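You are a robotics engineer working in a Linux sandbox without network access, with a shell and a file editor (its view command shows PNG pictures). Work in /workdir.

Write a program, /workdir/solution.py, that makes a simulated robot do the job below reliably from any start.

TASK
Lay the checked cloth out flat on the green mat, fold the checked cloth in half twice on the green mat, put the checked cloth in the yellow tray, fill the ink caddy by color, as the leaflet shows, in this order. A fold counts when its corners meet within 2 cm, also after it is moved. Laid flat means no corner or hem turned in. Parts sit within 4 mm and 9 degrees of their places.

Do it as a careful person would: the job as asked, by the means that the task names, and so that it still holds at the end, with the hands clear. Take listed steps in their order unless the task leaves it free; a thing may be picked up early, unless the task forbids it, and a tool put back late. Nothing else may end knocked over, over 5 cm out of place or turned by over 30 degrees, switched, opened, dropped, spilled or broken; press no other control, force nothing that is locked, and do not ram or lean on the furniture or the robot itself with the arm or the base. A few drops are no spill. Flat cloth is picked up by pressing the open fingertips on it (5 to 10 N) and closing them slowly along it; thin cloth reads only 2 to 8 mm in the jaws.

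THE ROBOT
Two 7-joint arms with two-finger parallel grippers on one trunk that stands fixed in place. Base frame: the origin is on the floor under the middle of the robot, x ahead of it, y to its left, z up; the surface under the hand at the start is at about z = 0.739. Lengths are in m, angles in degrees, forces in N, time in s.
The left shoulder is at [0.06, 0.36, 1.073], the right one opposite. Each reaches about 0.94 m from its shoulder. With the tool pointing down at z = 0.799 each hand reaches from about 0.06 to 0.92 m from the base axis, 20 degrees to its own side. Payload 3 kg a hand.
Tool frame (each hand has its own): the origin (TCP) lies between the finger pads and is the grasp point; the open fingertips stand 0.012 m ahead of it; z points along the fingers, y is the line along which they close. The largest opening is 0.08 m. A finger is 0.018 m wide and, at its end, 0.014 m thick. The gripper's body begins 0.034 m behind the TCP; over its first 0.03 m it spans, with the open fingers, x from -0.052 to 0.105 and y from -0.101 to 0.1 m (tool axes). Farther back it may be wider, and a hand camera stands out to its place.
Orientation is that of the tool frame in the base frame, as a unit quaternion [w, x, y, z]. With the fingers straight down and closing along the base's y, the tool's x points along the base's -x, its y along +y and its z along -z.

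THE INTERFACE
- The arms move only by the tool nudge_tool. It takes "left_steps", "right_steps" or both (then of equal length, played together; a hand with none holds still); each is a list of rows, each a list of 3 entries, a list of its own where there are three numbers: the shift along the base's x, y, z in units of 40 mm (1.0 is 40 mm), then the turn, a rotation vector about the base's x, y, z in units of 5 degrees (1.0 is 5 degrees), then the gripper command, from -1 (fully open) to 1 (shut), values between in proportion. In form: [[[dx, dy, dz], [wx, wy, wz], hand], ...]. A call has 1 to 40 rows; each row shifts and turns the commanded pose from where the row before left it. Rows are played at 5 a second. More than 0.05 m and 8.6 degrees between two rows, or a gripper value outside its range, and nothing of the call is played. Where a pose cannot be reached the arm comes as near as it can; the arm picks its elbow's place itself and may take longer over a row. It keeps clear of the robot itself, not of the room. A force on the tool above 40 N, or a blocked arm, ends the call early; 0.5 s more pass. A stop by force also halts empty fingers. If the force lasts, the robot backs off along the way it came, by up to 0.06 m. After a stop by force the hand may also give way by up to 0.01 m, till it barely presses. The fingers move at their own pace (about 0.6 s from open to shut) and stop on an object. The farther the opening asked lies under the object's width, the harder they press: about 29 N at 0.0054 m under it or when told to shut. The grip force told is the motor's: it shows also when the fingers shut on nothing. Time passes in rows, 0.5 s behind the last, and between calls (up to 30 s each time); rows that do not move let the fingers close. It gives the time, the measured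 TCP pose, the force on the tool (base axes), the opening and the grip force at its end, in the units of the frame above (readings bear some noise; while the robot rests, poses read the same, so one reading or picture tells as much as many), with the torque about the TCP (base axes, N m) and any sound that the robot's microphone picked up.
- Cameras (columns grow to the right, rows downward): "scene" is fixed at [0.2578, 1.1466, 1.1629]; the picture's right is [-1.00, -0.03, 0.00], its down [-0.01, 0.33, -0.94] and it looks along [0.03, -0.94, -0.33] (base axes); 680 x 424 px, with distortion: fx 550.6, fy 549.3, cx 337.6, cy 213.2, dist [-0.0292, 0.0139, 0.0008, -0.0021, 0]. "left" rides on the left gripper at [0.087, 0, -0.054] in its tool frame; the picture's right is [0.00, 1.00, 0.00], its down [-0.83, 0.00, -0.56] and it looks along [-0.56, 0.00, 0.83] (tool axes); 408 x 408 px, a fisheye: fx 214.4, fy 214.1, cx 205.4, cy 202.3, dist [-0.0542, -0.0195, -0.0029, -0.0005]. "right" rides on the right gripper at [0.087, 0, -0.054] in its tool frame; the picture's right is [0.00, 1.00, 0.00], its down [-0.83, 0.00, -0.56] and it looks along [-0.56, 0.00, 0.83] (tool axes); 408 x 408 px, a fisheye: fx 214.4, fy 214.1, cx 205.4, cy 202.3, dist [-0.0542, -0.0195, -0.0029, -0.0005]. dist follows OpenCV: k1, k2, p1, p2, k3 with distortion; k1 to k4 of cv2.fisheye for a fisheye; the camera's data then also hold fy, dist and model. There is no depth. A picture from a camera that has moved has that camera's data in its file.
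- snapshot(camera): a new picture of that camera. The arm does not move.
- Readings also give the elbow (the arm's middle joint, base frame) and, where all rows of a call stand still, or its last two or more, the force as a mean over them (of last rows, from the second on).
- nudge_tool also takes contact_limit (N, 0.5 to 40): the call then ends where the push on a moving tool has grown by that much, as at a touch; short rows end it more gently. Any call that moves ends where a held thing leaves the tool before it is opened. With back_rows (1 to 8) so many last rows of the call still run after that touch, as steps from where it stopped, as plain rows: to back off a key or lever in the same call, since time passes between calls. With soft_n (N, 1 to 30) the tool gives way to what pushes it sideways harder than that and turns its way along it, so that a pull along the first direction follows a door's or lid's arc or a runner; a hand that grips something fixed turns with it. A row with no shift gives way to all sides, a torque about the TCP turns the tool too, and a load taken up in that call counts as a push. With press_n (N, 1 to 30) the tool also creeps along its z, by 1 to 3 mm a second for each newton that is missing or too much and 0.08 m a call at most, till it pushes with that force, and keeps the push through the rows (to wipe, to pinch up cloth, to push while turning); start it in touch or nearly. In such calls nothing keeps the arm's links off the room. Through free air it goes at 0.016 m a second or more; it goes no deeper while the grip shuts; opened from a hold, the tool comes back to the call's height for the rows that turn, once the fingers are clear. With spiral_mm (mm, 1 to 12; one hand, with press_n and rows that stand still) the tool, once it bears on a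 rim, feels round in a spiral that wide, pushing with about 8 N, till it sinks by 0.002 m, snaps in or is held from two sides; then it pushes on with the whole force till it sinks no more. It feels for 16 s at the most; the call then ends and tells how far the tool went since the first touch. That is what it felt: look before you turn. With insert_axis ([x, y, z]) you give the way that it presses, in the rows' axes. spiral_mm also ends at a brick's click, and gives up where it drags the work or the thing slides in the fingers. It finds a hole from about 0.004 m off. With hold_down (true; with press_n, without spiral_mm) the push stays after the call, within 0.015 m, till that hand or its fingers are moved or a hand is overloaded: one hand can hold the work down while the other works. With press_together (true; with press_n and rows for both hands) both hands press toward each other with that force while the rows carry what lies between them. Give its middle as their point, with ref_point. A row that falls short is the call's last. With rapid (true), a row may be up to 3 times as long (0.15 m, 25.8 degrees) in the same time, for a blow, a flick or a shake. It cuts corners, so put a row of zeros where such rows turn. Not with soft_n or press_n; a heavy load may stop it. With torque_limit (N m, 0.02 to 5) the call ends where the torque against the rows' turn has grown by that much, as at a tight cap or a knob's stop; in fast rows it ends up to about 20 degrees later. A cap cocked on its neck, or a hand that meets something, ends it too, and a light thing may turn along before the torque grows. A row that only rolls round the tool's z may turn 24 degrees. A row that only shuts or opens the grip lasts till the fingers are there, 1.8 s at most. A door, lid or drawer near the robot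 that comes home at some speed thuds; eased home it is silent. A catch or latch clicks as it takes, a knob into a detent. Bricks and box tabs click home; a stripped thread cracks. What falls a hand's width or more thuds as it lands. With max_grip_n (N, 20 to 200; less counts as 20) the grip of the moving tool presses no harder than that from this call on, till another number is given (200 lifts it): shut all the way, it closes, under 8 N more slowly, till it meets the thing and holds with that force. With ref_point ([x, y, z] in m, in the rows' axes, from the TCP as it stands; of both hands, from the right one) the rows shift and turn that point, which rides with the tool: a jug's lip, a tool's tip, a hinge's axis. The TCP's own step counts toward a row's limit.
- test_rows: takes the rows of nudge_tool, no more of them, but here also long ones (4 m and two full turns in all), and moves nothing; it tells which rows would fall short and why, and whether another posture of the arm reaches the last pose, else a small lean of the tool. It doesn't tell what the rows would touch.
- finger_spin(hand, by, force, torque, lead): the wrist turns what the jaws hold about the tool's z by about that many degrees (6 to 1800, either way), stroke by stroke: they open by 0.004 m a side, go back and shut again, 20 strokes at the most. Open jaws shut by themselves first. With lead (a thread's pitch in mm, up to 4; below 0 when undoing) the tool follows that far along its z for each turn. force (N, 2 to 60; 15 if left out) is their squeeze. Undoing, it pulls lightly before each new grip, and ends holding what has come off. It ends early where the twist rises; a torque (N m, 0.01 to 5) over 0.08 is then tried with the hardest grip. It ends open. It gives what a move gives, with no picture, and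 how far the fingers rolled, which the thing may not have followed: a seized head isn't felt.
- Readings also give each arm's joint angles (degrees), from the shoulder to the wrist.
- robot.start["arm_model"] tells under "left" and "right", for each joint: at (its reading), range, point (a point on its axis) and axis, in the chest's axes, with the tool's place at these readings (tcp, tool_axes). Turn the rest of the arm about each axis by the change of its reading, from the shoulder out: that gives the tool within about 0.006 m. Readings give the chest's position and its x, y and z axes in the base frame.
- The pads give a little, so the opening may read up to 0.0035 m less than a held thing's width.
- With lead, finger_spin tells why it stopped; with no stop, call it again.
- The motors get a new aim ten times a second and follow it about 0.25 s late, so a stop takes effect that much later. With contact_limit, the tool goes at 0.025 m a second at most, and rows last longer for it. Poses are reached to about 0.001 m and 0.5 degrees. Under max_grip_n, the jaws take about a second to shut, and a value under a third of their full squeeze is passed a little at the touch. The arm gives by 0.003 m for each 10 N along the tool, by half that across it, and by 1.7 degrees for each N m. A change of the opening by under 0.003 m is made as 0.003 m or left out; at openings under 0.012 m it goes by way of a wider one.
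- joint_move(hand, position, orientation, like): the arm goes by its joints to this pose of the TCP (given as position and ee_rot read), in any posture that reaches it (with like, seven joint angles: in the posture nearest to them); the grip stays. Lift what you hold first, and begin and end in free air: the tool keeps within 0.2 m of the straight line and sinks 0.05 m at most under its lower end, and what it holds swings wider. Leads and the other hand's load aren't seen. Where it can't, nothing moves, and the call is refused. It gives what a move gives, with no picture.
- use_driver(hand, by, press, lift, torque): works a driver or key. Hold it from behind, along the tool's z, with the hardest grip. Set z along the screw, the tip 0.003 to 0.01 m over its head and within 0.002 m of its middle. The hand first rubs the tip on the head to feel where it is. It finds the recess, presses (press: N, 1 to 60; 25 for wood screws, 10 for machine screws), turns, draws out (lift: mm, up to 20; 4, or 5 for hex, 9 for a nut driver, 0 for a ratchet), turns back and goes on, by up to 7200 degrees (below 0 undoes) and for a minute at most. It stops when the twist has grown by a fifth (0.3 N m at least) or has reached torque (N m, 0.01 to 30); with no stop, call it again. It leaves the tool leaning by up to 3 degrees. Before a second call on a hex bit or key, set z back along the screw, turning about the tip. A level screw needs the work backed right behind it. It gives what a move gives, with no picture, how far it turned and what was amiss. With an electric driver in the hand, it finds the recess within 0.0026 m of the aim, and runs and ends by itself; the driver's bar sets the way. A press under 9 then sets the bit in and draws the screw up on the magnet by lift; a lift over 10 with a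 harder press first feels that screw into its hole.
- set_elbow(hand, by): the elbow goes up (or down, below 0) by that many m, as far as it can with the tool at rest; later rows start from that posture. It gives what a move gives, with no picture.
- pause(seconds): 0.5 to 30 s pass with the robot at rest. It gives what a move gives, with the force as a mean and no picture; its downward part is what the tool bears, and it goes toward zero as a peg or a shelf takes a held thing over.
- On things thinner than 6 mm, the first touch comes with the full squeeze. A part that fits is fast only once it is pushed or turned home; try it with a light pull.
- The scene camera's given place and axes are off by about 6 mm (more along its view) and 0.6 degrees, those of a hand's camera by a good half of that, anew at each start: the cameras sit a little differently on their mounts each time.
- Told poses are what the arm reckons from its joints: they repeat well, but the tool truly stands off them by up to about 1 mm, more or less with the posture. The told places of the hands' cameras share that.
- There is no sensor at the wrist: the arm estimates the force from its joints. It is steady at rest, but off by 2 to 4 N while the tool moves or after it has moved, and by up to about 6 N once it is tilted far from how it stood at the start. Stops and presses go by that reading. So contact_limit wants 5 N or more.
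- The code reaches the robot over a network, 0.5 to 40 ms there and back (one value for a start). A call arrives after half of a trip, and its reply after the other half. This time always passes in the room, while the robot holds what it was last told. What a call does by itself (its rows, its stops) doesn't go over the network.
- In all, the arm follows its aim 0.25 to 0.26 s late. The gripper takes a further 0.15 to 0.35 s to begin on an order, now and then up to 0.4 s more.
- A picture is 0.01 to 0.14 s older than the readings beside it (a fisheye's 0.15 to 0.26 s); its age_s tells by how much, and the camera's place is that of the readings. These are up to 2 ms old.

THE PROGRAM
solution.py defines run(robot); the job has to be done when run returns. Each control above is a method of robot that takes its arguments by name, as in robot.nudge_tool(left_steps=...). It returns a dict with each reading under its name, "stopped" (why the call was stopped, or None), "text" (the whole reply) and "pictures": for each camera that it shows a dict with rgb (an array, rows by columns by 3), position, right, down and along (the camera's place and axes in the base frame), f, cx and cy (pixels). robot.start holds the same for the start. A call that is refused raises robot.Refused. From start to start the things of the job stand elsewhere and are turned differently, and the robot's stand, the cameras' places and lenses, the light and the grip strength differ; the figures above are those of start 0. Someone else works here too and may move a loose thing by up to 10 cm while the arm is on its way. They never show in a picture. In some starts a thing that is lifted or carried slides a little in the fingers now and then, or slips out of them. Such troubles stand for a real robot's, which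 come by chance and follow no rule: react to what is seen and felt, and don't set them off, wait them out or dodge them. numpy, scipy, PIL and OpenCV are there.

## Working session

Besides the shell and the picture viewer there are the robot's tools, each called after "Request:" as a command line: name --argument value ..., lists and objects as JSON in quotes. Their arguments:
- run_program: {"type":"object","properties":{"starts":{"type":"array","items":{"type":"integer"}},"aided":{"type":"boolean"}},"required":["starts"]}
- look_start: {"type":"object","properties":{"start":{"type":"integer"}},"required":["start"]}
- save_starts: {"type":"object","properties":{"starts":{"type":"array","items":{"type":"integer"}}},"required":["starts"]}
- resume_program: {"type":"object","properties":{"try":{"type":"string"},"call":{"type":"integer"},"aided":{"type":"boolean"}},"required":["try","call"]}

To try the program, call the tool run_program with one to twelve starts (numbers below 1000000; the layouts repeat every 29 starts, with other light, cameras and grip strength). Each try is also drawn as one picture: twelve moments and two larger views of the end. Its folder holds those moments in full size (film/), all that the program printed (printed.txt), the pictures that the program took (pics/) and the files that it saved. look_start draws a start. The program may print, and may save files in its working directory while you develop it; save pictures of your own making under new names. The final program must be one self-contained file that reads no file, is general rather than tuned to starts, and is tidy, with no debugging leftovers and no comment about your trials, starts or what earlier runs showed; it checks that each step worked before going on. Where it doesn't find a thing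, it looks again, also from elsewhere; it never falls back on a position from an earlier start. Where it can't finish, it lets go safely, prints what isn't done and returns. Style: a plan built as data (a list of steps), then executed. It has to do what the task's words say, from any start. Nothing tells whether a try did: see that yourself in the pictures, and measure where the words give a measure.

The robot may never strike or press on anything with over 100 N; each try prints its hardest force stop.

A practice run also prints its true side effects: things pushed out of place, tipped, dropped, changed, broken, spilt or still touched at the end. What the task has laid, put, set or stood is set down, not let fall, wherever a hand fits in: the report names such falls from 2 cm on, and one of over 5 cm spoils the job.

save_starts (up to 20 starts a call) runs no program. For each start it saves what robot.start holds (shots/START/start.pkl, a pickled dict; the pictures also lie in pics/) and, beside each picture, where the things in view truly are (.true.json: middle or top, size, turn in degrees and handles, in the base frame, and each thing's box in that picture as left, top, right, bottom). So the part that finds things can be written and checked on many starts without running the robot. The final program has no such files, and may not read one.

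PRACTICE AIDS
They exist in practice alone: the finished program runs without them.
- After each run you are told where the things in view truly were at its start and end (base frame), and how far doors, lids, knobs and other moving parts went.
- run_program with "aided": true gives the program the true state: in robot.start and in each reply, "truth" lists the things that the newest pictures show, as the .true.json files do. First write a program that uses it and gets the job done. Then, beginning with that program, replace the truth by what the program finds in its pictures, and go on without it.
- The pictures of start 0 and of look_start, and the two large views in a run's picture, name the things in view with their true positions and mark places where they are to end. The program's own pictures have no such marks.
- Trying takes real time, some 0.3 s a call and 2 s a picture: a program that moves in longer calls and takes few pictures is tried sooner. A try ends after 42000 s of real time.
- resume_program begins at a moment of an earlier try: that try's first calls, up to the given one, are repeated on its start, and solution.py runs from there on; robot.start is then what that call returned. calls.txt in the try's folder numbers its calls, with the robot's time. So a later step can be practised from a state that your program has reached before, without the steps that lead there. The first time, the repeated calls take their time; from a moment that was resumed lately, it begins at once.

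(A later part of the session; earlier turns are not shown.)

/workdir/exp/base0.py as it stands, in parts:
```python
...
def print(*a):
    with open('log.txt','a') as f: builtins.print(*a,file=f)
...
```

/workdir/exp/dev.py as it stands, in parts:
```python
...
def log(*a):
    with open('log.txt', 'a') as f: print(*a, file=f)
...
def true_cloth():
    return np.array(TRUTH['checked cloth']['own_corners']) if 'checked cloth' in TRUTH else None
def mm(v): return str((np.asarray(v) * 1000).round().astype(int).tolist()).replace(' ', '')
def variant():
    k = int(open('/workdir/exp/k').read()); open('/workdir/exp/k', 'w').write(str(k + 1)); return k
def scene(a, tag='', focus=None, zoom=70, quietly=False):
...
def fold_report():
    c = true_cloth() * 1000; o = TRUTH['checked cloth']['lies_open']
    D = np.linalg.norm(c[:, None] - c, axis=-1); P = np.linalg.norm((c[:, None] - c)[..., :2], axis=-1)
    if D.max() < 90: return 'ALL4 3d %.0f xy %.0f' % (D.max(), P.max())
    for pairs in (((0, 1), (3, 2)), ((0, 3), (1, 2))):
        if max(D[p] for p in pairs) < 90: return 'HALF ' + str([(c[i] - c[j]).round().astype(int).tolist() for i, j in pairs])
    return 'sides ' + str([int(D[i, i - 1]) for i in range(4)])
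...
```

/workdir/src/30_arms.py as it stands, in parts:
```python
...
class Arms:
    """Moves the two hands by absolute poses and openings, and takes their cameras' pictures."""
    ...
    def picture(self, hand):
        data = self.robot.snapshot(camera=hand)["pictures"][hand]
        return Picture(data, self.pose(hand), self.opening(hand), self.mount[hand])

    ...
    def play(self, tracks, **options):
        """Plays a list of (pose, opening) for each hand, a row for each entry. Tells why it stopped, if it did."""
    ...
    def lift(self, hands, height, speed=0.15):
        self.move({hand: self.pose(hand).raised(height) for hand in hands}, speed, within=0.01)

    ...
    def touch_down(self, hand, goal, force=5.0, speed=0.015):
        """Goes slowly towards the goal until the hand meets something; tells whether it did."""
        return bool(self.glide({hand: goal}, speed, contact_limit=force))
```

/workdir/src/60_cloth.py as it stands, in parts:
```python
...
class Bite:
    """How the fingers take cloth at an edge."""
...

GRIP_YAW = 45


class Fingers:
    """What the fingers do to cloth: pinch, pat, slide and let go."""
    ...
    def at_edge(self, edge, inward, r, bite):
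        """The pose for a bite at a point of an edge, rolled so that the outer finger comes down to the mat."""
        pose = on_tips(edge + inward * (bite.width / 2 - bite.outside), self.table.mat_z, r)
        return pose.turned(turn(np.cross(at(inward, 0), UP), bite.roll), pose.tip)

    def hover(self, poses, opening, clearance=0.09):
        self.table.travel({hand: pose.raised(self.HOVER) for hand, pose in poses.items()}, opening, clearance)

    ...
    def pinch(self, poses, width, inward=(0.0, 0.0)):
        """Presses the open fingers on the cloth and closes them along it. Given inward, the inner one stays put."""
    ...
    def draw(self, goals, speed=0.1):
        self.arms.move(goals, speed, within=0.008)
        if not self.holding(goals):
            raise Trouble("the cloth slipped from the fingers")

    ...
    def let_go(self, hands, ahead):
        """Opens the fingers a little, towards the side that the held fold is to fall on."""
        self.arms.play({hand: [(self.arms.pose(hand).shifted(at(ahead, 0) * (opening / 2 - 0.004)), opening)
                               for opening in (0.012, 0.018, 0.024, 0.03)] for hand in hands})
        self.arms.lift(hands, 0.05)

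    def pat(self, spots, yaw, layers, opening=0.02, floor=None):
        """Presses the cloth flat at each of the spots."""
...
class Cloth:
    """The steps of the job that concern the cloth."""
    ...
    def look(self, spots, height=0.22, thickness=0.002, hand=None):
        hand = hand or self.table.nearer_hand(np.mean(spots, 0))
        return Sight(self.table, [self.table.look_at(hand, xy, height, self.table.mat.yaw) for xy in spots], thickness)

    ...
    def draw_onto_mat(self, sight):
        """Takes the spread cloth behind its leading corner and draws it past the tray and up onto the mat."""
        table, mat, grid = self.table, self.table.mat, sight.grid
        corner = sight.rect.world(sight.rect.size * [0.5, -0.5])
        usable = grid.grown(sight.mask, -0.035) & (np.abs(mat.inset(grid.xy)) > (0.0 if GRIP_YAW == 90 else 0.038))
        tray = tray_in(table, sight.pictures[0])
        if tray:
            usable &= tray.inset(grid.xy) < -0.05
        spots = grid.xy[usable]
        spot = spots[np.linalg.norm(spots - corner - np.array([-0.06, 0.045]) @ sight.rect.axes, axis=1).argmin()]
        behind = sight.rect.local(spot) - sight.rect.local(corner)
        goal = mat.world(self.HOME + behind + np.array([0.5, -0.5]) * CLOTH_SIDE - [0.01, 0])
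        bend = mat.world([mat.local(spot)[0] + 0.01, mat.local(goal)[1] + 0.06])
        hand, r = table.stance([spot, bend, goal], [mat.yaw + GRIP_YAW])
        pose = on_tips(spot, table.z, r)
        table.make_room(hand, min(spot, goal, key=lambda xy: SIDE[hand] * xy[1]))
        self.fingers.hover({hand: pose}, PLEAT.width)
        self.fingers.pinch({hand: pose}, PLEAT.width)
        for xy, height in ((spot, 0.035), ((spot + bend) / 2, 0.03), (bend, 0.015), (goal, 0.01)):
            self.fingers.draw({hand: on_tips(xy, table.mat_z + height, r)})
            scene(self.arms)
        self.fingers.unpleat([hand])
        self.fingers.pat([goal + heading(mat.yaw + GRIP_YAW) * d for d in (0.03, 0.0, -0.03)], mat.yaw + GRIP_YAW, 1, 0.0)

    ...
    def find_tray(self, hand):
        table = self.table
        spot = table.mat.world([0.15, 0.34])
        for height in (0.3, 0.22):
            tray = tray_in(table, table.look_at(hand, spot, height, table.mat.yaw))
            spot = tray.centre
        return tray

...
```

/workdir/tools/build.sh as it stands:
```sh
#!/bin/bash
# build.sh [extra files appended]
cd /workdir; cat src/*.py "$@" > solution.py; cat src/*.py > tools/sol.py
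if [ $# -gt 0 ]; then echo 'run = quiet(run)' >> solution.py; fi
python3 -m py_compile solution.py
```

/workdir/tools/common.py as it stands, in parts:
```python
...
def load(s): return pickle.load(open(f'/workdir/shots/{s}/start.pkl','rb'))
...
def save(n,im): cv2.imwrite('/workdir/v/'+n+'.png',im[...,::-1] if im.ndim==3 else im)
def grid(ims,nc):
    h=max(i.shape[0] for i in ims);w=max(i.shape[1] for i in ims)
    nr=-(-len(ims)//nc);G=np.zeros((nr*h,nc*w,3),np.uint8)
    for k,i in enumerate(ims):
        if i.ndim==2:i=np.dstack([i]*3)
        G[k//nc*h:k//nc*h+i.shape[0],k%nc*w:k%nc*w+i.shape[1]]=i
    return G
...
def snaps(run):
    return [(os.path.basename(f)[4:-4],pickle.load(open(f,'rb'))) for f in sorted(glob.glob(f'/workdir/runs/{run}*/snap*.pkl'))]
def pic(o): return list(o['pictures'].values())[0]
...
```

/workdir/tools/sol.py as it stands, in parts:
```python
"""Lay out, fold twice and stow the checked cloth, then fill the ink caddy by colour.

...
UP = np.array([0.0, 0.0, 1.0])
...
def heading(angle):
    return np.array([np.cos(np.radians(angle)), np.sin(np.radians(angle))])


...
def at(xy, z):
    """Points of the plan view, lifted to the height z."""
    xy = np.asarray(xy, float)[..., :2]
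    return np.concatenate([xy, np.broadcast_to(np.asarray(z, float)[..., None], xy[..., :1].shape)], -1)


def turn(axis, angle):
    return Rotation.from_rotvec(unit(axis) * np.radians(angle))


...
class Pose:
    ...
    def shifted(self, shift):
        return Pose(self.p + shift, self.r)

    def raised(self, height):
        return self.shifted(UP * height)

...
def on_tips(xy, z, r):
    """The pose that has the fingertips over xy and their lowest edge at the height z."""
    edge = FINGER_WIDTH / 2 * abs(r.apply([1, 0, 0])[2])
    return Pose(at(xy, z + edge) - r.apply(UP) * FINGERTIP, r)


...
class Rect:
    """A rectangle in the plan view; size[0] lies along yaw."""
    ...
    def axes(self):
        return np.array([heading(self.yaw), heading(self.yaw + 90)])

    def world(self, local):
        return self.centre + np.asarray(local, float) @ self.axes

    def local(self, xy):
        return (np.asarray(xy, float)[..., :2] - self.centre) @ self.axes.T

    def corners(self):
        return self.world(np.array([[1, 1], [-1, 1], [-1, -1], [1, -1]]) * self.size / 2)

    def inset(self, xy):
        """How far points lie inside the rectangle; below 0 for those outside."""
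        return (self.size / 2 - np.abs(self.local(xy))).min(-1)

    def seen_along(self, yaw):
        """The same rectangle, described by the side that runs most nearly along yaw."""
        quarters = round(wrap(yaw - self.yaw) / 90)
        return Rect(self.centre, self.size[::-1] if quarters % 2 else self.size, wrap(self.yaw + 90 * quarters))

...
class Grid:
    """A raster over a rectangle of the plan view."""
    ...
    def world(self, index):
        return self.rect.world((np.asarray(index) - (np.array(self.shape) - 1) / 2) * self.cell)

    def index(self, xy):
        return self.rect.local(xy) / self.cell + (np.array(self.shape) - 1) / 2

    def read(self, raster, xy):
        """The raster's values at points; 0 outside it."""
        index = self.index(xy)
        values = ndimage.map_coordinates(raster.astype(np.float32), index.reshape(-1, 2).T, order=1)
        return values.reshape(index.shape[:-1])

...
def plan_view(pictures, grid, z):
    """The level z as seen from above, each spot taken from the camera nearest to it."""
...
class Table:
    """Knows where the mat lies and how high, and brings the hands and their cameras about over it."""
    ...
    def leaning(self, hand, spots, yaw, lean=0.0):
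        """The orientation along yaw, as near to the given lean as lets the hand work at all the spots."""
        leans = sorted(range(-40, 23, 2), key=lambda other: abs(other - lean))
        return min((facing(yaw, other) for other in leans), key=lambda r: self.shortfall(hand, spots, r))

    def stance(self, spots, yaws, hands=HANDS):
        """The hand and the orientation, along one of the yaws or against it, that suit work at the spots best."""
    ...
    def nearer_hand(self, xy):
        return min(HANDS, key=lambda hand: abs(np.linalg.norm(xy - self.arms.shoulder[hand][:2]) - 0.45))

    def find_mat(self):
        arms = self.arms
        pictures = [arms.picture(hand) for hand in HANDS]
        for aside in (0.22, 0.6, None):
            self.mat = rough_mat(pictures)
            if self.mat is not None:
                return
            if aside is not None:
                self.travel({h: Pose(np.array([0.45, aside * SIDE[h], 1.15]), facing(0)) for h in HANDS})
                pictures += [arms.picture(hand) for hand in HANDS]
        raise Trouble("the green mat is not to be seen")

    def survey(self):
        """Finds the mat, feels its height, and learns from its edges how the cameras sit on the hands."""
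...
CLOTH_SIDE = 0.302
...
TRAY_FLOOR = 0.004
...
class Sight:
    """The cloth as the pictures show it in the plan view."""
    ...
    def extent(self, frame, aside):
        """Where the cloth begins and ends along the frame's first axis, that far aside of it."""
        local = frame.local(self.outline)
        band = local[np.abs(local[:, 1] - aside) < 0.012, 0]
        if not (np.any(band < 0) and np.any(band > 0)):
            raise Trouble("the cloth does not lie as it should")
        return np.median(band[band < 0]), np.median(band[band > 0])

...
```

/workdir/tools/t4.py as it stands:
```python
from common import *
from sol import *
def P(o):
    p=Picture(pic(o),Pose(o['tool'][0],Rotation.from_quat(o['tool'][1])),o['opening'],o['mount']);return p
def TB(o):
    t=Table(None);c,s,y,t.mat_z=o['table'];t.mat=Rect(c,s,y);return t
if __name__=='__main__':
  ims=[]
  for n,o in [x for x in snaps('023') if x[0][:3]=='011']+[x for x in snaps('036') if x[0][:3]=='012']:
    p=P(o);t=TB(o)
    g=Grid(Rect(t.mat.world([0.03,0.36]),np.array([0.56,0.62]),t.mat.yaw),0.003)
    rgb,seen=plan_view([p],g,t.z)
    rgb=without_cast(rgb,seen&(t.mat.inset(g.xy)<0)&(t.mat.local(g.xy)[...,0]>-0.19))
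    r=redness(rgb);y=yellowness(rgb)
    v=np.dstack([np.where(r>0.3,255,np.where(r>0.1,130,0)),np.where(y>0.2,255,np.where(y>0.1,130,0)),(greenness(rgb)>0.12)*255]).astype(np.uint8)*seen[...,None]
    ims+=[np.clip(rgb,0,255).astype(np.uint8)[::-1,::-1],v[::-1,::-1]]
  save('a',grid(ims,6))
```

View /workdir/v/a.png

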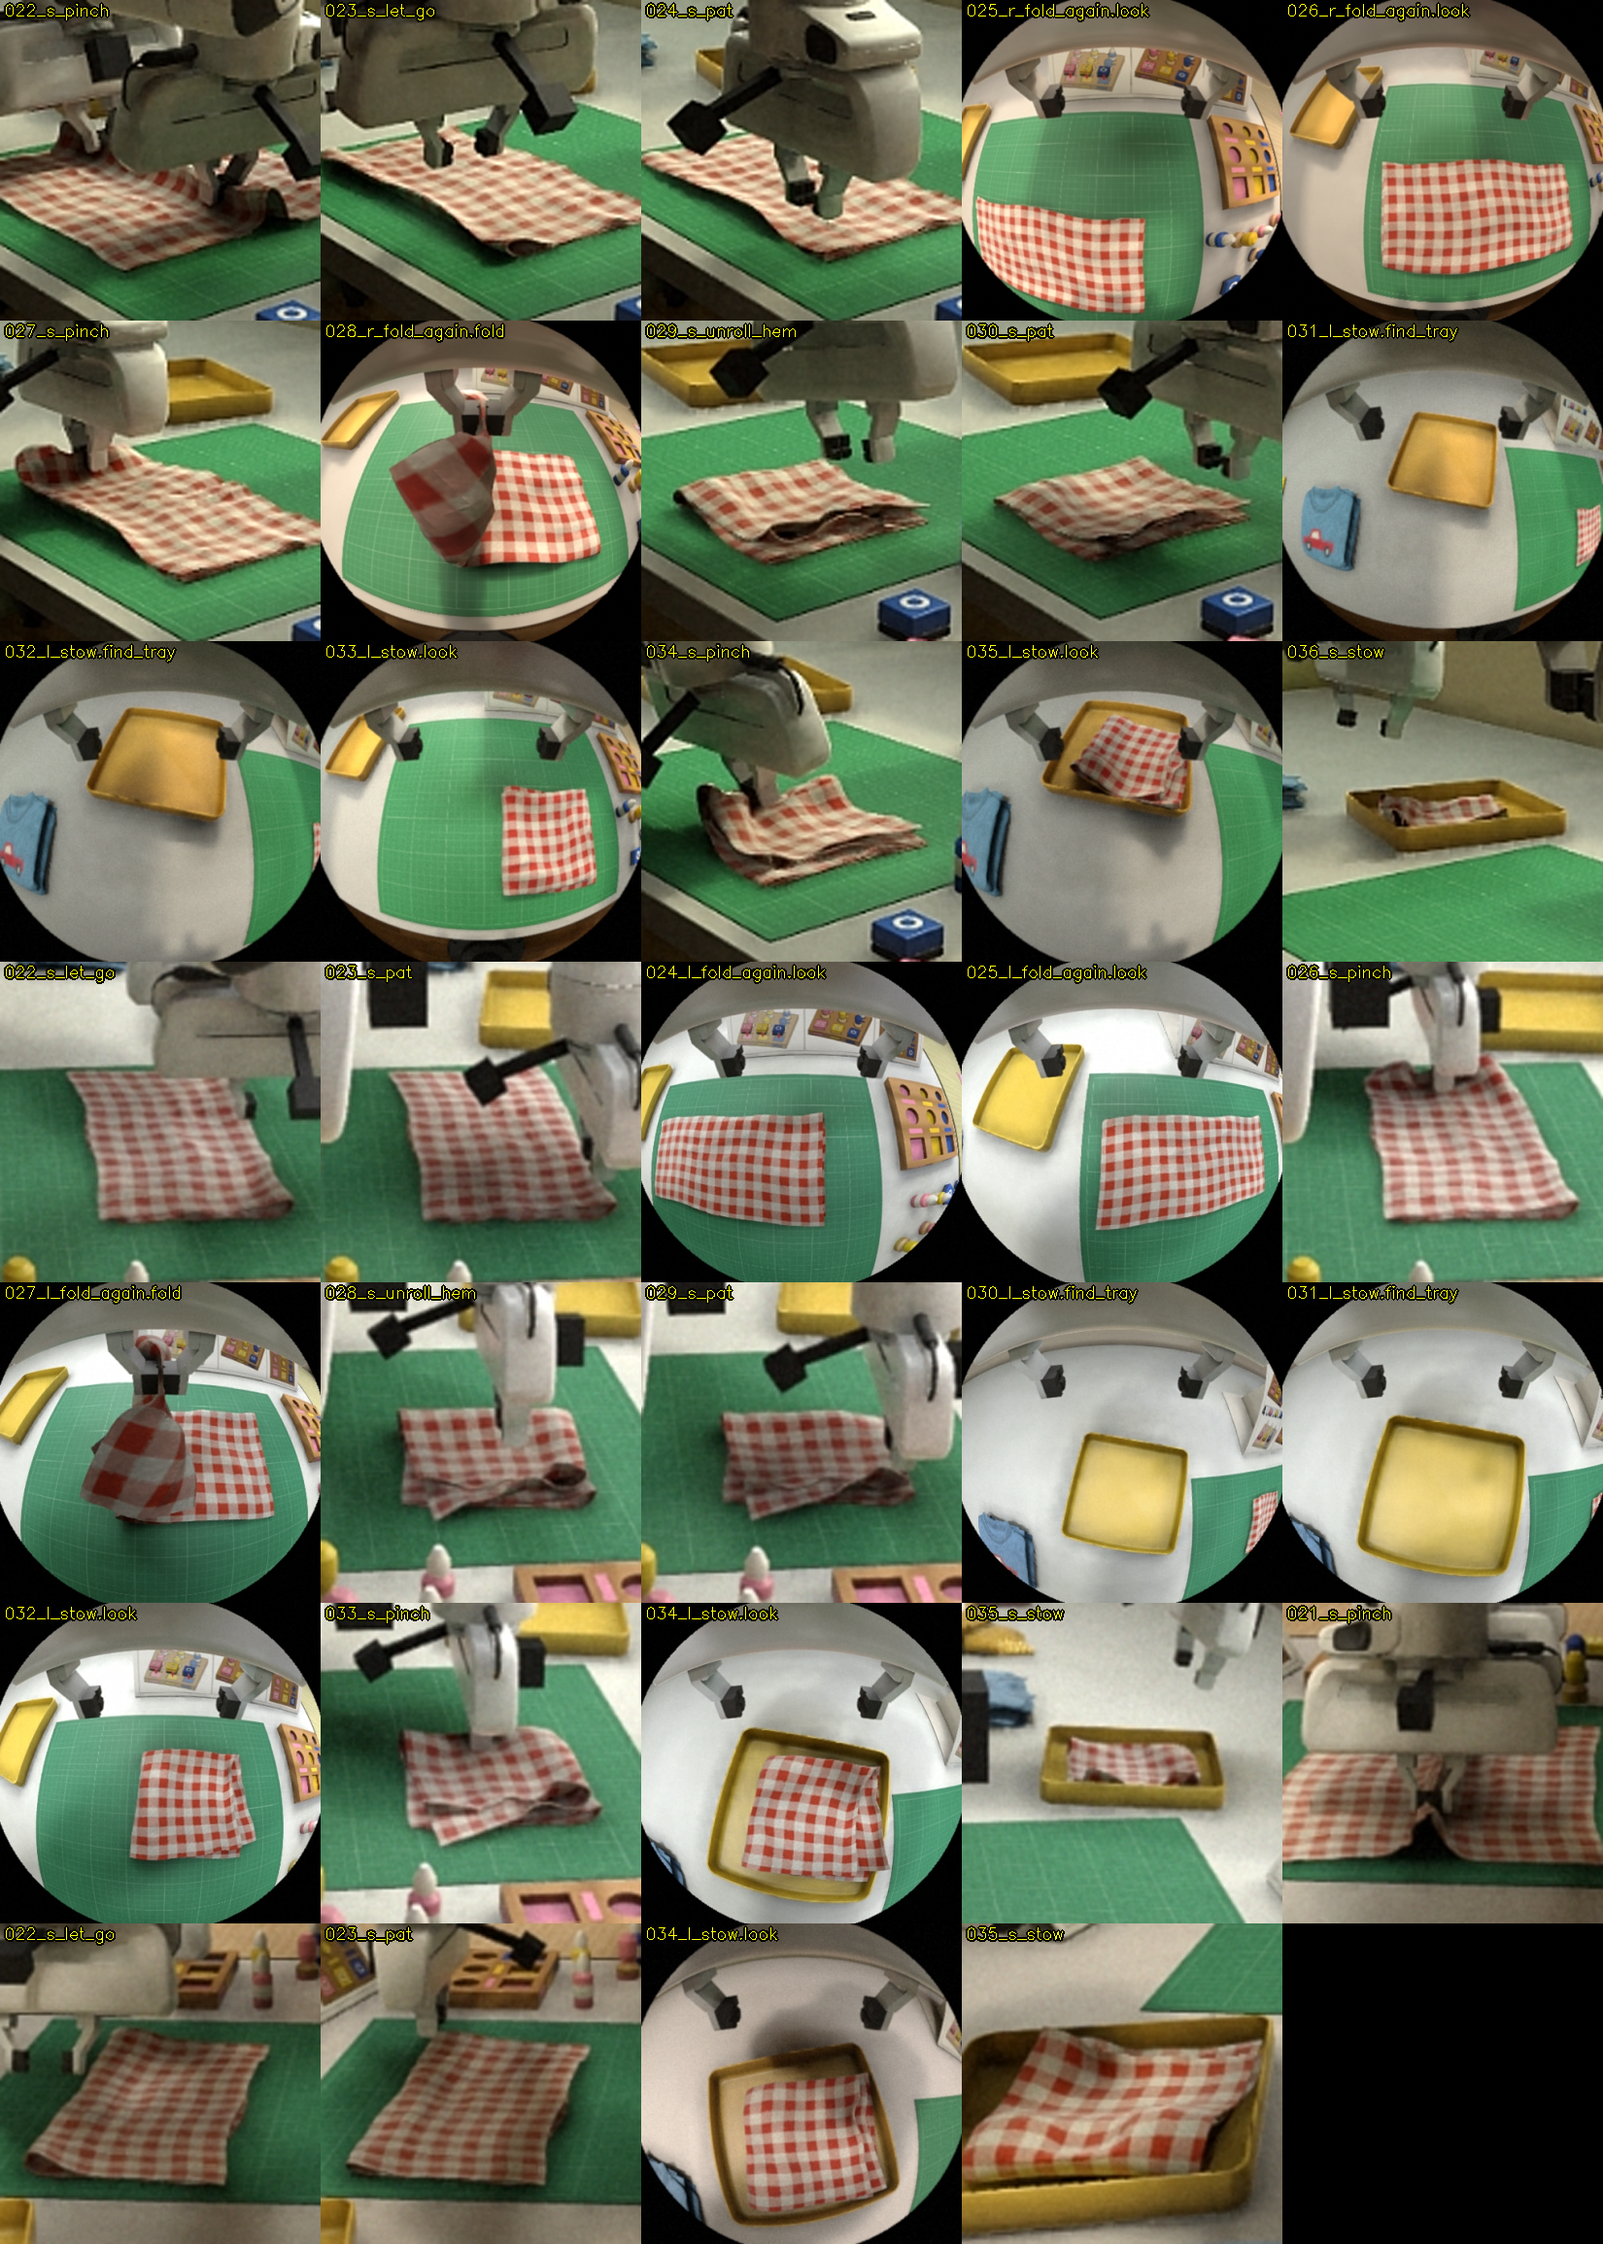

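```bash
cd /workdir/tools && cat common.py | head -40; cat > cs.py <<'E'
import sys,glob,pickle,re,numpy as np
from sol import *
# cs.py rundir-glob [regex]: true corners, mat-local mm
for d in sorted(glob.glob('/workdir/runs/'+sys.argv[1])):
    print('==',d.split('/')[-1]);st=d.split('start')[-1]
    c,s,y,z,_=pickle.load(open(f'/workdir/exp/cal_{st}.pkl','rb'));mat=Rect(c,s,y)
    for f in sorted(glob.glob(d+'/snap*_s_*.pkl')):
        n=f.split('snap')[-1][:-4]
        if not re.search(sys.argv[2] if len(sys.argv)>2 else '.',n): continue
        o=pickle.load(open(f,'rb'));T={t['name']:t for t in o['truth']}
        if 'checked cloth' not in T: continue
        k=np.array(T['checked cloth']['own_corners'])
        print(n.ljust(18),str((np.c_[mat.local(k),k[:,2]-z]*1000).round().astype(int).tolist()).replace(' ',''))
E
./build.sh; python3 cs.py '051*' 'pat|slide|pinch|let_go|unroll' | grep -v 012_; grep -h "pinch" ../runs/051_start0/moves.txt | cut -c1-330 | sed -n 8,14p
```

```text
import pickle,json,numpy as np,cv2
def load(s): return pickle.load(open(f'/workdir/shots/{s}/start.pkl','rb'))
def truth(s):
    out={}
    for c in ('scene','left','right'):
        for t in json.load(open(f'/workdir/shots/{s}/pics/000_{c}.true.json'))['things']:
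            out.setdefault(t['name'],{}).update({k:v for k,v in t.items() if k!='box'})
    return out
def save(n,im): cv2.imwrite('/workdir/v/'+n+'.png',im[...,::-1] if im.ndim==3 else im)
def grid(ims,nc):
    h=max(i.shape[0] for i in ims);w=max(i.shape[1] for i in ims)
    nr=-(-len(ims)//nc);G=np.zeros((nr*h,nc*w,3),np.uint8)
    for k,i in enumerate(ims):
        if i.ndim==2:i=np.dstack([i]*3)
        G[k//nc*h:k//nc*h+i.shape[0],k%nc*w:k%nc*w+i.shape[1]]=i
    return G
def lab(im,t):
    im=np.ascontiguousarray(im).copy();cv2.putText(im,str(t),(4,16),0,0.55,(0,0,0),3);cv2.putText(im,str(t),(4,16),0,0.55,(255,255,0),1);return im
import glob,os
def snaps(run):
    return [(os.path.basename(f)[4:-4],pickle.load(open(f,'rb'))) for f in sorted(glob.glob(f'/workdir/runs/{run}*/snap*.pkl'))]
def pic(o): return list(o['pictures'].values())[0]
def project(p,P):
    d=np.asarray(P,float)-p['position'];x=d@np.array(p['right']);y=d@np.array(p['down']);z=d@np.array(p['along'])
    k=p['dist']
    if p['model']=='fisheye':
        r=np.hypot(x,y)+1e-12;t=np.arctan2(r,z);td=t*(1+k[0]*t**2+k[1]*t**4+k[2]*t**6+k[3]*t**8);td=np.where(t>1.35,9,td)
        u=x/r*td;v=y/r*td
    else:
        z=np.maximum(z,1e-3);a=x/z;b=y/z;r2=a*a+b*b;f=1+k[0]*r2+k[1]*r2**2
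        u=a*f+2*k[2]*a*b+k[3]*(r2+2*a*a);v=b*f+k[2]*(r2+2*b*b)+2*k[3]*a*b
    return np.stack([p['cx']+p['f']*u,p['cy']+p['fy']*v],-1)
def plane(p,c,ex,ey,w,h,res):
    a=(np.arange(int(w/res))*res-w/2);b=(np.arange(int(h/res))*res-h/2)
    P=np.array(c)+a[None,:,None]*np.array(ex)+b[:,None,None]*np.array(ey)
    uv=project(p,P).astype(np.float32)
    return cv2.remap(p['rgb'],uv[...,0],uv[...,1],cv2.INTER_CUBIC)
def top(p,c,w,h,res): return plane(p,c,[0,-1,0],[-1,0,0],w,h,res)
== 051_start0
018_s_pat          [[-186,170,2],[-162,-131,3],[137,-114,1],[118,187,1]]
021_s_pinch        [[-165,174,2],[-145,-128,3],[121,-114,1],[103,186,1]]
022_s_let_go       [[-54,186,3],[-52,-117,4],[-39,-119,3],[-38,182,2]]
023_s_pat          [[-53,186,3],[-52,-117,4],[-39,-119,3],[-37,182,2]]
026_s_pinch        [[-25,177,9],[-52,-116,4],[-39,-118,3],[-12,169,4]]
028_s_unroll_hem   [[-34,-145,11],[-51,-115,5],[-39,-122,3],[-34,-127,16]]
029_s_pat          [[-34,-142,4],[-51,-112,4],[-38,-118,3],[-36,-122,11]]
033_s_pinch        [[-52,-134,9],[-63,-113,6],[-52,-119,3],[-51,-112,11]]
== 051_start3
018_s_pat          [[-194,165,2],[-169,-136,3],[126,-122,2],[110,177,2]]
020_s_slide        [[-174,184,2],[-167,-116,3],[128,-118,2],[128,183,2]]
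022_s_pinch        [[-153,187,2],[-147,-117,3],[115,-118,2],[110,184,2]]
023_s_let_go       [[22,184,2],[14,-119,2],[16,-119,3],[14,179,4]]
024_s_pat          [[22,184,2],[14,-119,2],[16,-118,3],[13,180,4]]
027_s_pinch        [[0,174,3],[14,-121,2],[15,-120,3],[-3,168,10]]
029_s_unroll_hem   [[15,-128,12],[6,-134,2],[7,-133,3],[2,-133,5]]
030_s_pat          [[16,-124,11],[7,-131,2],[9,-129,3],[5,-130,5]]
034_s_pinch        [[15,-128,11],[8,-140,2],[9,-139,3],[4,-137,6]]
== 051_start30
018_s_pat          [[-183,178,1],[-170,-124,3],[127,-114,1],[120,181,1]]
021_s_pinch        [[-164,179,1],[-150,-123,3],[113,-115,1],[100,183,1]]
022_s_let_go       [[-55,183,2],[-48,-121,3],[-35,-123,3],[-37,177,1]]
023_s_pat          [[-55,182,2],[-48,-121,3],[-35,-123,3],[-38,176,1]]
026_s_pinch        [[-32,176,7],[-48,-119,3],[-35,-122,3],[-20,162,7]]
028_s_unroll_hem   [[-26,-146,3],[-49,-120,4],[-36,-123,3],[-30,-112,20]]
029_s_pat          [[-27,-139,1],[-46,-110,3],[-33,-114,2],[-29,-107,15]]
033_s_pinch        [[-12,-156,1],[-32,-129,4],[-20,-130,2],[-17,-119,15]]
== 051_start32
== 051_start9
018_s_pat          [[-188,176,1],[-170,-124,3],[126,-116,1],[116,184,1]]
021_s_pinch        [[-167,179,1],[-153,-122,3],[109,-117,1],[99,184,1]]
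022_s_let_go       [[20,186,1],[14,-116,1],[17,-116,2],[15,183,2]]
023_s_pat          [[21,186,1],[16,-115,1],[16,-116,2],[13,183,2]]
026_s_pinch        [[4,175,1],[14,-126,1],[14,-126,2],[0,169,4]]
028_s_unroll_hem   [[26,-128,23],[13,-136,1],[13,-137,2],[16,-136,10]]
029_s_pat          [[22,-128,20],[10,-134,1],[9,-135,2],[13,-135,6]]
033_s_pinch        [[3,-140,20],[-16,-151,1],[-17,-152,2],[-15,-151,7]]
114.9 140 run.fold_once._w.pinch {'press_n': 8} ('left', 26, array([0.4155, 0.2187, 0.7574]), array([0.4156, 0.219 , 0.7574]), '0.2', 0.0046, 0.0, [0.3, 1.3, -1.5], [-48.7, 58.4, 67.7, 142.2, -86.5, 74.0, -2.1]) ('right', 26, array([0.421 , 0.0505, 0.7564]), array([0.4214, 0.0506, 0.7563]), '0.4', 0.0046, 0.0, [1.1, 0.8, 0.6], [
117.4 146 run.fold_once._w.pinch {'press_n': 8} ('left', 6, array([0.4156, 0.219 , 0.7574]), array([0.4159, 0.2192, 0.7571]), '0.4', 0.0021, 29.2, [-0.1, 1.4, 9.9], [-48.6, 58.2, 67.5, 142.2, -86.5, 73.7, -2.2]) ('right', 6, array([0.4214, 0.0506, 0.7563]), array([0.422 , 0.0521, 0.7561]), '0.3', 0.0021, 29.4, [0.9, -1.1, 7.6], 
118.3 148 _w.pinch.move.glide {} ('left', 2, array([0.4159, 0.2192, 0.7671]), array([0.4157, 0.2207, 0.7639]), '0.2', 0.0021, 28.4, [2.2, 0.2, 0.3], [-49.5, 57.3, 68.7, 142.8, -85.5, 73.8, -2.6]) ('right', 2, array([0.422 , 0.0521, 0.7661]), array([0.4218, 0.0519, 0.762 ]), '0.2', 0.0021, 28.4, [1.4, 2.4, -0.3], [33.8, 33.2, 13.
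119.1 150 _w.pinch.move.glide {} ('left', 1, array([0.4159, 0.2192, 0.7671]), array([0.4159, 0.2187, 0.7671]), '0.2', 0.0021, 28.3, [1.3, 0.0, 1.0], [-49.5, 57.1, 69.2, 142.8, -85.0, 74.0, -2.7]) ('right', 1, array([0.422 , 0.0521, 0.7661]), array([0.4216, 0.0517, 0.7658]), '0.1', 0.0021, 28.5, [1.1, -0.4, -1.8], [33.6, 32.5, 13
158.2 201 pinch.land.move.glide {} ('left', 2, array([0.4654, 0.269 , 0.763 ]), array([0.4649, 0.2692, 0.7625]), '0.3', 0.0518, 0.0, [2.0, 1.1, -0.3], [-70.1, 62.7, 66.7, 142.9, -89.3, 53.2, 64.8]) []
159.7 203 pinch.land.touch_down.glide {'contact_limit': 5.0} ('left', 7, array([0.4654, 0.269 , 0.742 ]), array([0.4655, 0.2694, 0.7549]), '0.4', 0.0518, 0.0, [-0.1, 0.1, 1.7], [-69.2, 63.1, 65.4, 142.2, -90.3, 52.6, 65.7]) ["stopped in row 5 (left hand): the force on the tool changed by as much as was asked; the commanded pose 
166.7 217 fold_again.fold._w.pinch {'press_n': 8} ('left', 30, array([0.4648, 0.2434, 0.7549]), array([0.4666, 0.2433, 0.755 ]), '0.3', 0.007, 24.5, [0.4, 3.3, 8.7], [-64.8, 63.4, 65.5, 140.9, -89.7, 53.1, 68.3]) []
```

```bash
cd /workdir/tools && cat > t9.py <<'E'
import sys
from t4 import *
ims=[]
for run,k in [a.split(',') for a in sys.argv[1:]]:
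    f=glob.glob(f'/workdir/runs/{run}/snap{int(k):03d}*')[0];o=pickle.load(open(f,'rb'))
    p=P(o);t=TB(o);s=Sight(t,[p])
    g=Grid(Rect(s.rect.centre,s.rect.size+0.06,t.mat.yaw),0.0006)
    rgb,seen=plan_view([p],g,t.mat_z+0.002);rgb=np.clip(rgb,0,255).astype(np.uint8).copy()
    for q in g.index(s.outline).round().astype(int): rgb[np.clip(q[0],0,g.shape[0]-1),np.clip(q[1],0,g.shape[1]-1)]=(0,0,255)
    T={x['name']:x for x in o['truth']}
    for q in g.index(np.array(T['checked cloth']['own_corners'])): cv2.circle(rgb,(int(q[1]),int(q[0])),3,(0,255,255),-1)
    cv2.polylines(rgb,[g.index(s.rect.corners())[:,::-1].round().astype(np.int32)],True,(255,255,0),1)
    print(t.mat.local(p.eye),p.eye[2]-t.z,t.mat,T['green mat'])
    ims.append(rgb[::-1,::-1])
save('a',grid(ims,2))
E
python3 t9.py 051_start0,20 051_start3,21
```

```text
[0.00989352 0.03146231] 0.261217846418783 Rect(centre=array([0.43387421, 0.11143426]), size=array([0.36796251, 0.40796251]), yaw=np.float64(-1.0340172551426883)) {'name': 'green mat', 'top': [0.433, 0.11, 0.741], 'size': [0.41, 0.37], 'yaw': -91.0}
[-0.02262149  0.01508267] 0.26940722734269973 Rect(centre=array([ 0.68926199, -0.09429613]), size=array([0.3692348, 0.4092348]), yaw=np.float64(-6.322465609571585)) {'name': 'green mat', 'top': [0.689, -0.094, 0.739], 'size': [0.41, 0.37], 'yaw': -97.0}
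```

View /workdir/v/a.png

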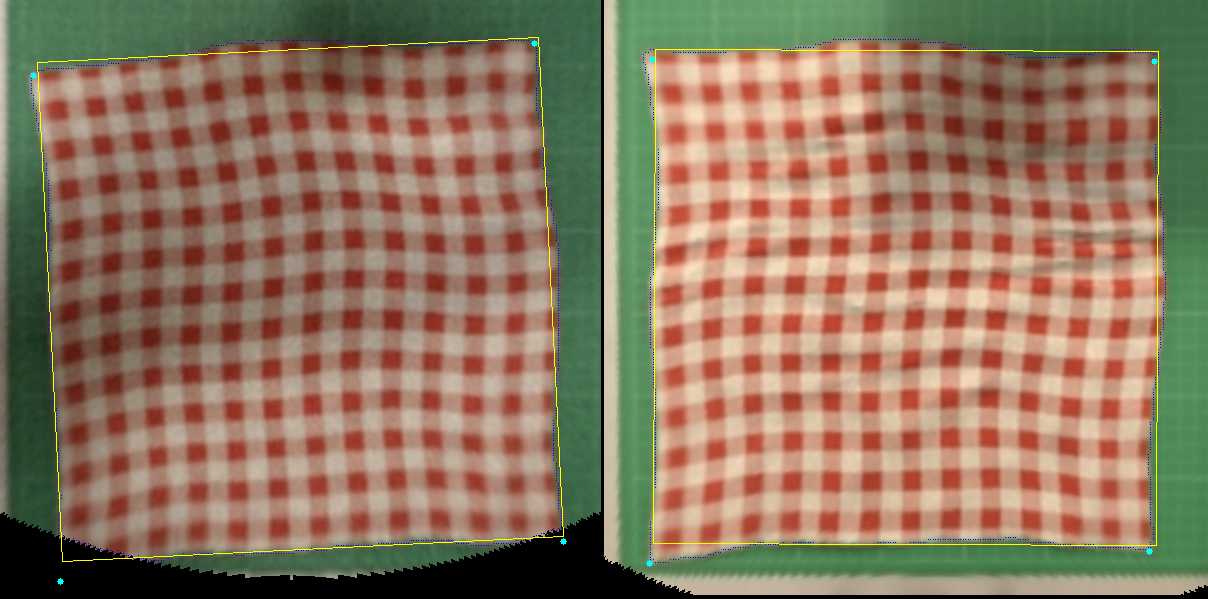

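```bash
cd /workdir && python3 - <<'E'
import re
s=open('src/60_cloth.py').read()
s=s.replace('\n\nGRIP_YAW = 45\n','')
s=s.replace(' & (np.abs(mat.inset(grid.xy)) > (0.0 if GRIP_YAW == 90 else 0.038))','')
s=s.replace('GRIP_YAW','90').replace('            scene(self.arms)\n','').replace(' * CLOTH_SIDE - [0.01, 0])',' * CLOTH_SIDE)')
open('src/60_cloth.py','w').write(s)
E
cat > exp/e22.py <<'E'
V=variant()
def run(robot):
    a=Arms(robot);t=Table(a);t.survey();c=Cloth(t);f=c.fingers;mat=t.mat;log('V',V)
    hand=t.nearer_hand(mat.world([0.1,0.17]))
    tray=c.find_tray(hand).seen_along(mat.yaw+90)
    sight=c.look([mat.world(c.HOME+[0.0,-0.03])],0.22,0.006,hand)
    if V==0:
        a.state=robot.pause(seconds=1);Sight(t,[a.picture(hand)],0.006)
    packet=sight.rect.seen_along(mat.yaw+90);floor=t.z+TRAY_FLOOR
    if V in (0,1):
        bite=[Bite(0.05,0.005,3.0,0),Bite(0.066,0.005,2.5,0)][V];aside=-0.015
        hind,spine=sight.extent(packet,aside)
        hanging=spine-hind-bite.width+bite.outside
        r=t.leaning(hand,[packet.centre,tray.centre],packet.yaw-90)
        pose=f.at_edge(packet.world([spine,aside]),-packet.axes[0],r,bite)
        f.hover({hand:pose},bite.width);f.pinch({hand:pose},bite.width,-packet.axes[0])
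        r=turn(UP,tray.yaw-packet.yaw)*r;end=hanging-0.06
        f.draw({hand:a.pose(hand).shifted(at(packet.axes[0]*0.03,0.06))})
        for along,height in ((-0.15,0.085),(-0.07,0.085),(end-0.03,0.04),(end,0.006)):
            f.draw({hand:on_tips(tray.world([along,aside]),floor+height,r)},0.08);scene(a,'d',quietly=True);log(fold_report())
        f.let_go([hand],tray.axes[0])
        f.pat(tray.world([[x,aside] for x in (0.0,0.025,0.05)]),tray.yaw+90,4,floor=floor)
    else:
        yaw=packet.yaw-[90,0][V-2]
        hand,r=t.stance([packet.centre,tray.centre],[yaw],[hand])
        pose=on_tips(packet.centre,t.mat_z+0.003,r)
        f.hover({hand:pose},0.08);f.pinch({hand:pose},0.08)
        f.draw({hand:a.pose(hand).raised(0.09)});scene(a,'d',quietly=True);log(fold_report())
        r=turn(UP,tray.yaw-packet.yaw)*r
        for h in (0.1,0.01):
            f.draw({hand:on_tips(tray.centre,floor+h,r)});scene(a,'d',quietly=True);log(fold_report())
        a.touch_down(hand,on_tips(tray.centre,floor-0.01,r))
        a.play({hand:[(a.pose(hand),o) for o in np.arange(0.012,0.081,0.004)]},press_n=3);a.lift([hand],0.04)
        f.pat([tray.centre+heading(yaw+90+tray.yaw-packet.yaw)*d for d in (0.02,0,-0.02)],yaw,4,floor=floor)
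    c.look([tray.centre],0.17,0.008,hand);scene(a,'end')
E
echo 0 > exp/k; tools/build.sh exp/dev.py exp/e22.py
```

```text
(no output)
```

Request:
resume_program --try "051_start3" --call 117 --aided true

```text
start 3: the program ran to its end; ended at 251 s after 36 calls; force stops 0; side effects: none; picture: runs/052_start3/film.png
truly, at the start (base frame, m): checked cloth middle [0.618, 0.273, 0.731], its own corners [[0.529, 0.449, 0.682], [0.5, 0.151, 0.663], [0.731, 0.099, 0.741], [0.784, 0.397, 0.738]], 86% lying open; green mat top [0.689, -0.094, 0.739], turned -97.0 degrees; yellow tray top [0.88, 0.222, 0.741], turned -109.0 degrees; pink ink cube middle [0.485, -0.4, 0.747], turned -158.0 degrees; pink dauber middle [0.611, -0.484, 0.763], turned 113.0 degrees; pink ink refill middle [0.617, -0.405, 0.767], turned 163.0 degrees; yellow ink cube middle [0.472, -0.463, 0.747], turned 125.0 degrees; yellow dauber middle [0.621, -0.361, 0.763], turned 176.0 degrees; yellow ink refill middle [0.545, -0.464, 0.767], turned 87.0 degrees; blue ink cube middle [0.533, -0.348, 0.747], turned -96.0 degrees; blue dauber middle [0.569, -0.409, 0.763], turned -173.0 degrees; blue ink refill middle [0.641, -0.309, 0.767], turned 3.0 degrees; yellow tray middle [0.88, 0.222, 0.751], turned -109.0 degrees; oak ink caddy middle [0.749, -0.428, 0.748], turned -97.0 degrees
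truly, at the end (base frame, m): checked cloth middle [0.877, 0.211, 0.746], its own corners [[0.951, 0.142, 0.749], [0.92, 0.113, 0.742], [0.933, 0.129, 0.742], [0.931, 0.131, 0.746]], 27% lying open; green mat top [0.689, -0.094, 0.739], turned -97.0 degrees; yellow tray top [0.88, 0.222, 0.741], turned -109.0 degrees; pink ink cube middle [0.485, -0.4, 0.747], turned -158.0 degrees; pink dauber middle [0.611, -0.484, 0.763], turned 113.0 degrees; pink ink refill middle [0.617, -0.405, 0.767], turned 163.0 degrees; yellow ink cube middle [0.472, -0.463, 0.747], turned 125.0 degrees; yellow dauber middle [0.621, -0.361, 0.763], turned 176.0 degrees; yellow ink refill middle [0.545, -0.464, 0.767], turned 87.0 degrees; blue ink cube middle [0.533, -0.348, 0.747], turned -96.0 degrees; blue dauber middle [0.569, -0.409, 0.763], turned -173.0 degrees; blue ink refill middle [0.641, -0.309, 0.767], turned 3.0 degrees; yellow tray middle [0.88, 0.222, 0.751], turned -109.0 degrees; folded blue baby t-shirt middle [0.753, 0.497, 0.766]; folded blue baby t-shirt middle [0.747, 0.491, 0.746]
CRASH Trouble('a hand cannot reach its goal') [('pat', 790), ('hover', 729), ('travel', 524), ('move', 367)]
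```

Request:
resume_program --try "051_start3" --call 117 --aided true

```text
start 3: the program ran to its end; ended at 251 s after 34 calls; force stops 0; side effects: none; picture: runs/053_start3/film.png
truly, at the start (base frame, m): checked cloth middle [0.618, 0.273, 0.731], its own corners [[0.529, 0.449, 0.682], [0.5, 0.151, 0.663], [0.731, 0.099, 0.741], [0.784, 0.397, 0.738]], 86% lying open; green mat top [0.689, -0.094, 0.739], turned -97.0 degrees; yellow tray top [0.88, 0.222, 0.741], turned -109.0 degrees; pink ink cube middle [0.485, -0.4, 0.747], turned -158.0 degrees; pink dauber middle [0.611, -0.484, 0.763], turned 113.0 degrees; pink ink refill middle [0.617, -0.405, 0.767], turned 163.0 degrees; yellow ink cube middle [0.472, -0.463, 0.747], turned 125.0 degrees; yellow dauber middle [0.621, -0.361, 0.763], turned 176.0 degrees; yellow ink refill middle [0.545, -0.464, 0.767], turned 87.0 degrees; blue ink cube middle [0.533, -0.348, 0.747], turned -96.0 degrees; blue dauber middle [0.569, -0.409, 0.763], turned -173.0 degrees; blue ink refill middle [0.641, -0.309, 0.767], turned 3.0 degrees; yellow tray middle [0.88, 0.222, 0.751], turned -109.0 degrees; oak ink caddy middle [0.749, -0.428, 0.748], turned -97.0 degrees
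truly, at the end (base frame, m): checked cloth middle [0.877, 0.215, 0.748], its own corners [[0.948, 0.141, 0.749], [0.927, 0.129, 0.742], [0.935, 0.136, 0.743], [0.933, 0.138, 0.746]], 25% lying open; green mat top [0.689, -0.094, 0.739], turned -97.0 degrees; yellow tray top [0.88, 0.222, 0.741], turned -109.0 degrees; pink ink cube middle [0.485, -0.4, 0.747], turned -158.0 degrees; pink dauber middle [0.611, -0.484, 0.763], turned 113.0 degrees; pink ink refill middle [0.617, -0.405, 0.767], turned 163.0 degrees; yellow ink cube middle [0.472, -0.463, 0.747], turned 125.0 degrees; yellow dauber middle [0.621, -0.361, 0.763], turned 176.0 degrees; yellow ink refill middle [0.545, -0.464, 0.767], turned 87.0 degrees; blue ink cube middle [0.533, -0.348, 0.747], turned -96.0 degrees; blue dauber middle [0.569, -0.409, 0.763], turned -173.0 degrees; blue ink refill middle [0.641, -0.309, 0.767], turned 3.0 degrees; yellow tray middle [0.88, 0.222, 0.751], turned -109.0 degrees; folded blue baby t-shirt middle [0.753, 0.497, 0.766]; folded blue baby t-shirt middle [0.747, 0.491, 0.746]
CRASH Trouble('a hand cannot reach its goal') [('pat', 790), ('hover', 729), ('travel', 524), ('move', 367)]
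```

Request:
resume_program --try "051_start3" --call 117 --aided true

```text
start 3: the program ran to its end; ended at 276 s after 37 calls; force stops 0; side effects: none; picture: runs/054_start3/film.png
truly, at the start (base frame, m): checked cloth middle [0.618, 0.273, 0.731], its own corners [[0.529, 0.449, 0.682], [0.5, 0.151, 0.663], [0.731, 0.099, 0.741], [0.784, 0.397, 0.738]], 86% lying open; green mat top [0.689, -0.094, 0.739], turned -97.0 degrees; yellow tray top [0.88, 0.222, 0.741], turned -109.0 degrees; pink ink cube middle [0.485, -0.4, 0.747], turned -158.0 degrees; pink dauber middle [0.611, -0.484, 0.763], turned 113.0 degrees; pink ink refill middle [0.617, -0.405, 0.767], turned 163.0 degrees; yellow ink cube middle [0.472, -0.463, 0.747], turned 125.0 degrees; yellow dauber middle [0.621, -0.361, 0.763], turned 176.0 degrees; yellow ink refill middle [0.545, -0.464, 0.767], turned 87.0 degrees; blue ink cube middle [0.533, -0.348, 0.747], turned -96.0 degrees; blue dauber middle [0.569, -0.409, 0.763], turned -173.0 degrees; blue ink refill middle [0.641, -0.309, 0.767], turned 3.0 degrees; yellow tray middle [0.88, 0.222, 0.751], turned -109.0 degrees; oak ink caddy middle [0.749, -0.428, 0.748], turned -97.0 degrees
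truly, at the end (base frame, m): checked cloth middle [0.879, 0.22, 0.754], its own corners [[0.934, 0.139, 0.742], [0.919, 0.176, 0.742], [0.924, 0.169, 0.742], [0.909, 0.142, 0.742]], 19% lying open; green mat top [0.689, -0.094, 0.739], turned -97.0 degrees; yellow tray top [0.88, 0.222, 0.741], turned -109.0 degrees; pink ink cube middle [0.485, -0.4, 0.747], turned -158.0 degrees; pink dauber middle [0.611, -0.484, 0.763], turned 113.0 degrees; pink ink refill middle [0.617, -0.405, 0.767], turned 163.0 degrees; yellow ink cube middle [0.472, -0.463, 0.747], turned 125.0 degrees; yellow dauber middle [0.621, -0.361, 0.763], turned 176.0 degrees; yellow ink refill middle [0.545, -0.464, 0.767], turned 87.0 degrees; blue ink cube middle [0.533, -0.348, 0.747], turned -96.0 degrees; blue dauber middle [0.569, -0.409, 0.763], turned -173.0 degrees; blue ink refill middle [0.641, -0.309, 0.767], turned 3.0 degrees; yellow tray middle [0.88, 0.222, 0.751], turned -109.0 degrees; folded blue baby t-shirt middle [0.753, 0.497, 0.766]; folded blue baby t-shirt middle [0.747, 0.491, 0.746]
```

Request:
resume_program --try "051_start3" --call 117 --aided true

```text
start 3: the program ran to its end; ended at 252 s after 23 calls; force stops 0; side effects: ink cloth is still touched; picture: runs/055_start3/film.png
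truly, at the start (base frame, m): checked cloth middle [0.618, 0.273, 0.731], its own corners [[0.529, 0.449, 0.682], [0.5, 0.151, 0.663], [0.731, 0.099, 0.741], [0.784, 0.397, 0.738]], 86% lying open; green mat top [0.689, -0.094, 0.739], turned -97.0 degrees; yellow tray top [0.88, 0.222, 0.741], turned -109.0 degrees; pink ink cube middle [0.485, -0.4, 0.747], turned -158.0 degrees; pink dauber middle [0.611, -0.484, 0.763], turned 113.0 degrees; pink ink refill middle [0.617, -0.405, 0.767], turned 163.0 degrees; yellow ink cube middle [0.472, -0.463, 0.747], turned 125.0 degrees; yellow dauber middle [0.621, -0.361, 0.763], turned 176.0 degrees; yellow ink refill middle [0.545, -0.464, 0.767], turned 87.0 degrees; blue ink cube middle [0.533, -0.348, 0.747], turned -96.0 degrees; blue dauber middle [0.569, -0.409, 0.763], turned -173.0 degrees; blue ink refill middle [0.641, -0.309, 0.767], turned 3.0 degrees; yellow tray middle [0.88, 0.222, 0.751], turned -109.0 degrees; oak ink caddy middle [0.749, -0.428, 0.748], turned -97.0 degrees
truly, at the end (base frame, m): checked cloth middle [0.844, 0.185, 0.833], its own corners [[0.851, 0.122, 0.799], [0.835, 0.124, 0.781], [0.832, 0.116, 0.791], [0.84, 0.113, 0.798]], 11% lying open; green mat top [0.689, -0.094, 0.739], turned -97.0 degrees; yellow tray top [0.88, 0.222, 0.741], turned -109.0 degrees; pink ink cube middle [0.485, -0.4, 0.747], turned -158.0 degrees; pink dauber middle [0.611, -0.484, 0.763], turned 113.0 degrees; pink ink refill middle [0.617, -0.405, 0.767], turned 163.0 degrees; yellow ink cube middle [0.472, -0.463, 0.747], turned 125.0 degrees; yellow dauber middle [0.621, -0.361, 0.763], turned 176.0 degrees; yellow ink refill middle [0.545, -0.464, 0.767], turned 87.0 degrees; blue ink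 cube middle [0.533, -0.348, 0.747], turned -96.0 degrees; blue dauber middle [0.569, -0.409, 0.763], turned -173.0 degrees; blue ink refill middle [0.641, -0.309, 0.767], turned 3.0 degrees; yellow tray middle [0.88, 0.222, 0.751], turned -109.0 degrees; folded blue baby t-shirt middle [0.753, 0.497, 0.766]; folded blue baby t-shirt middle [0.747, 0.491, 0.746]
CRASH Trouble('a hand cannot reach its goal') [('_w', 1050), ('run', 1122), ('draw', 766), ('move', 367)]
```

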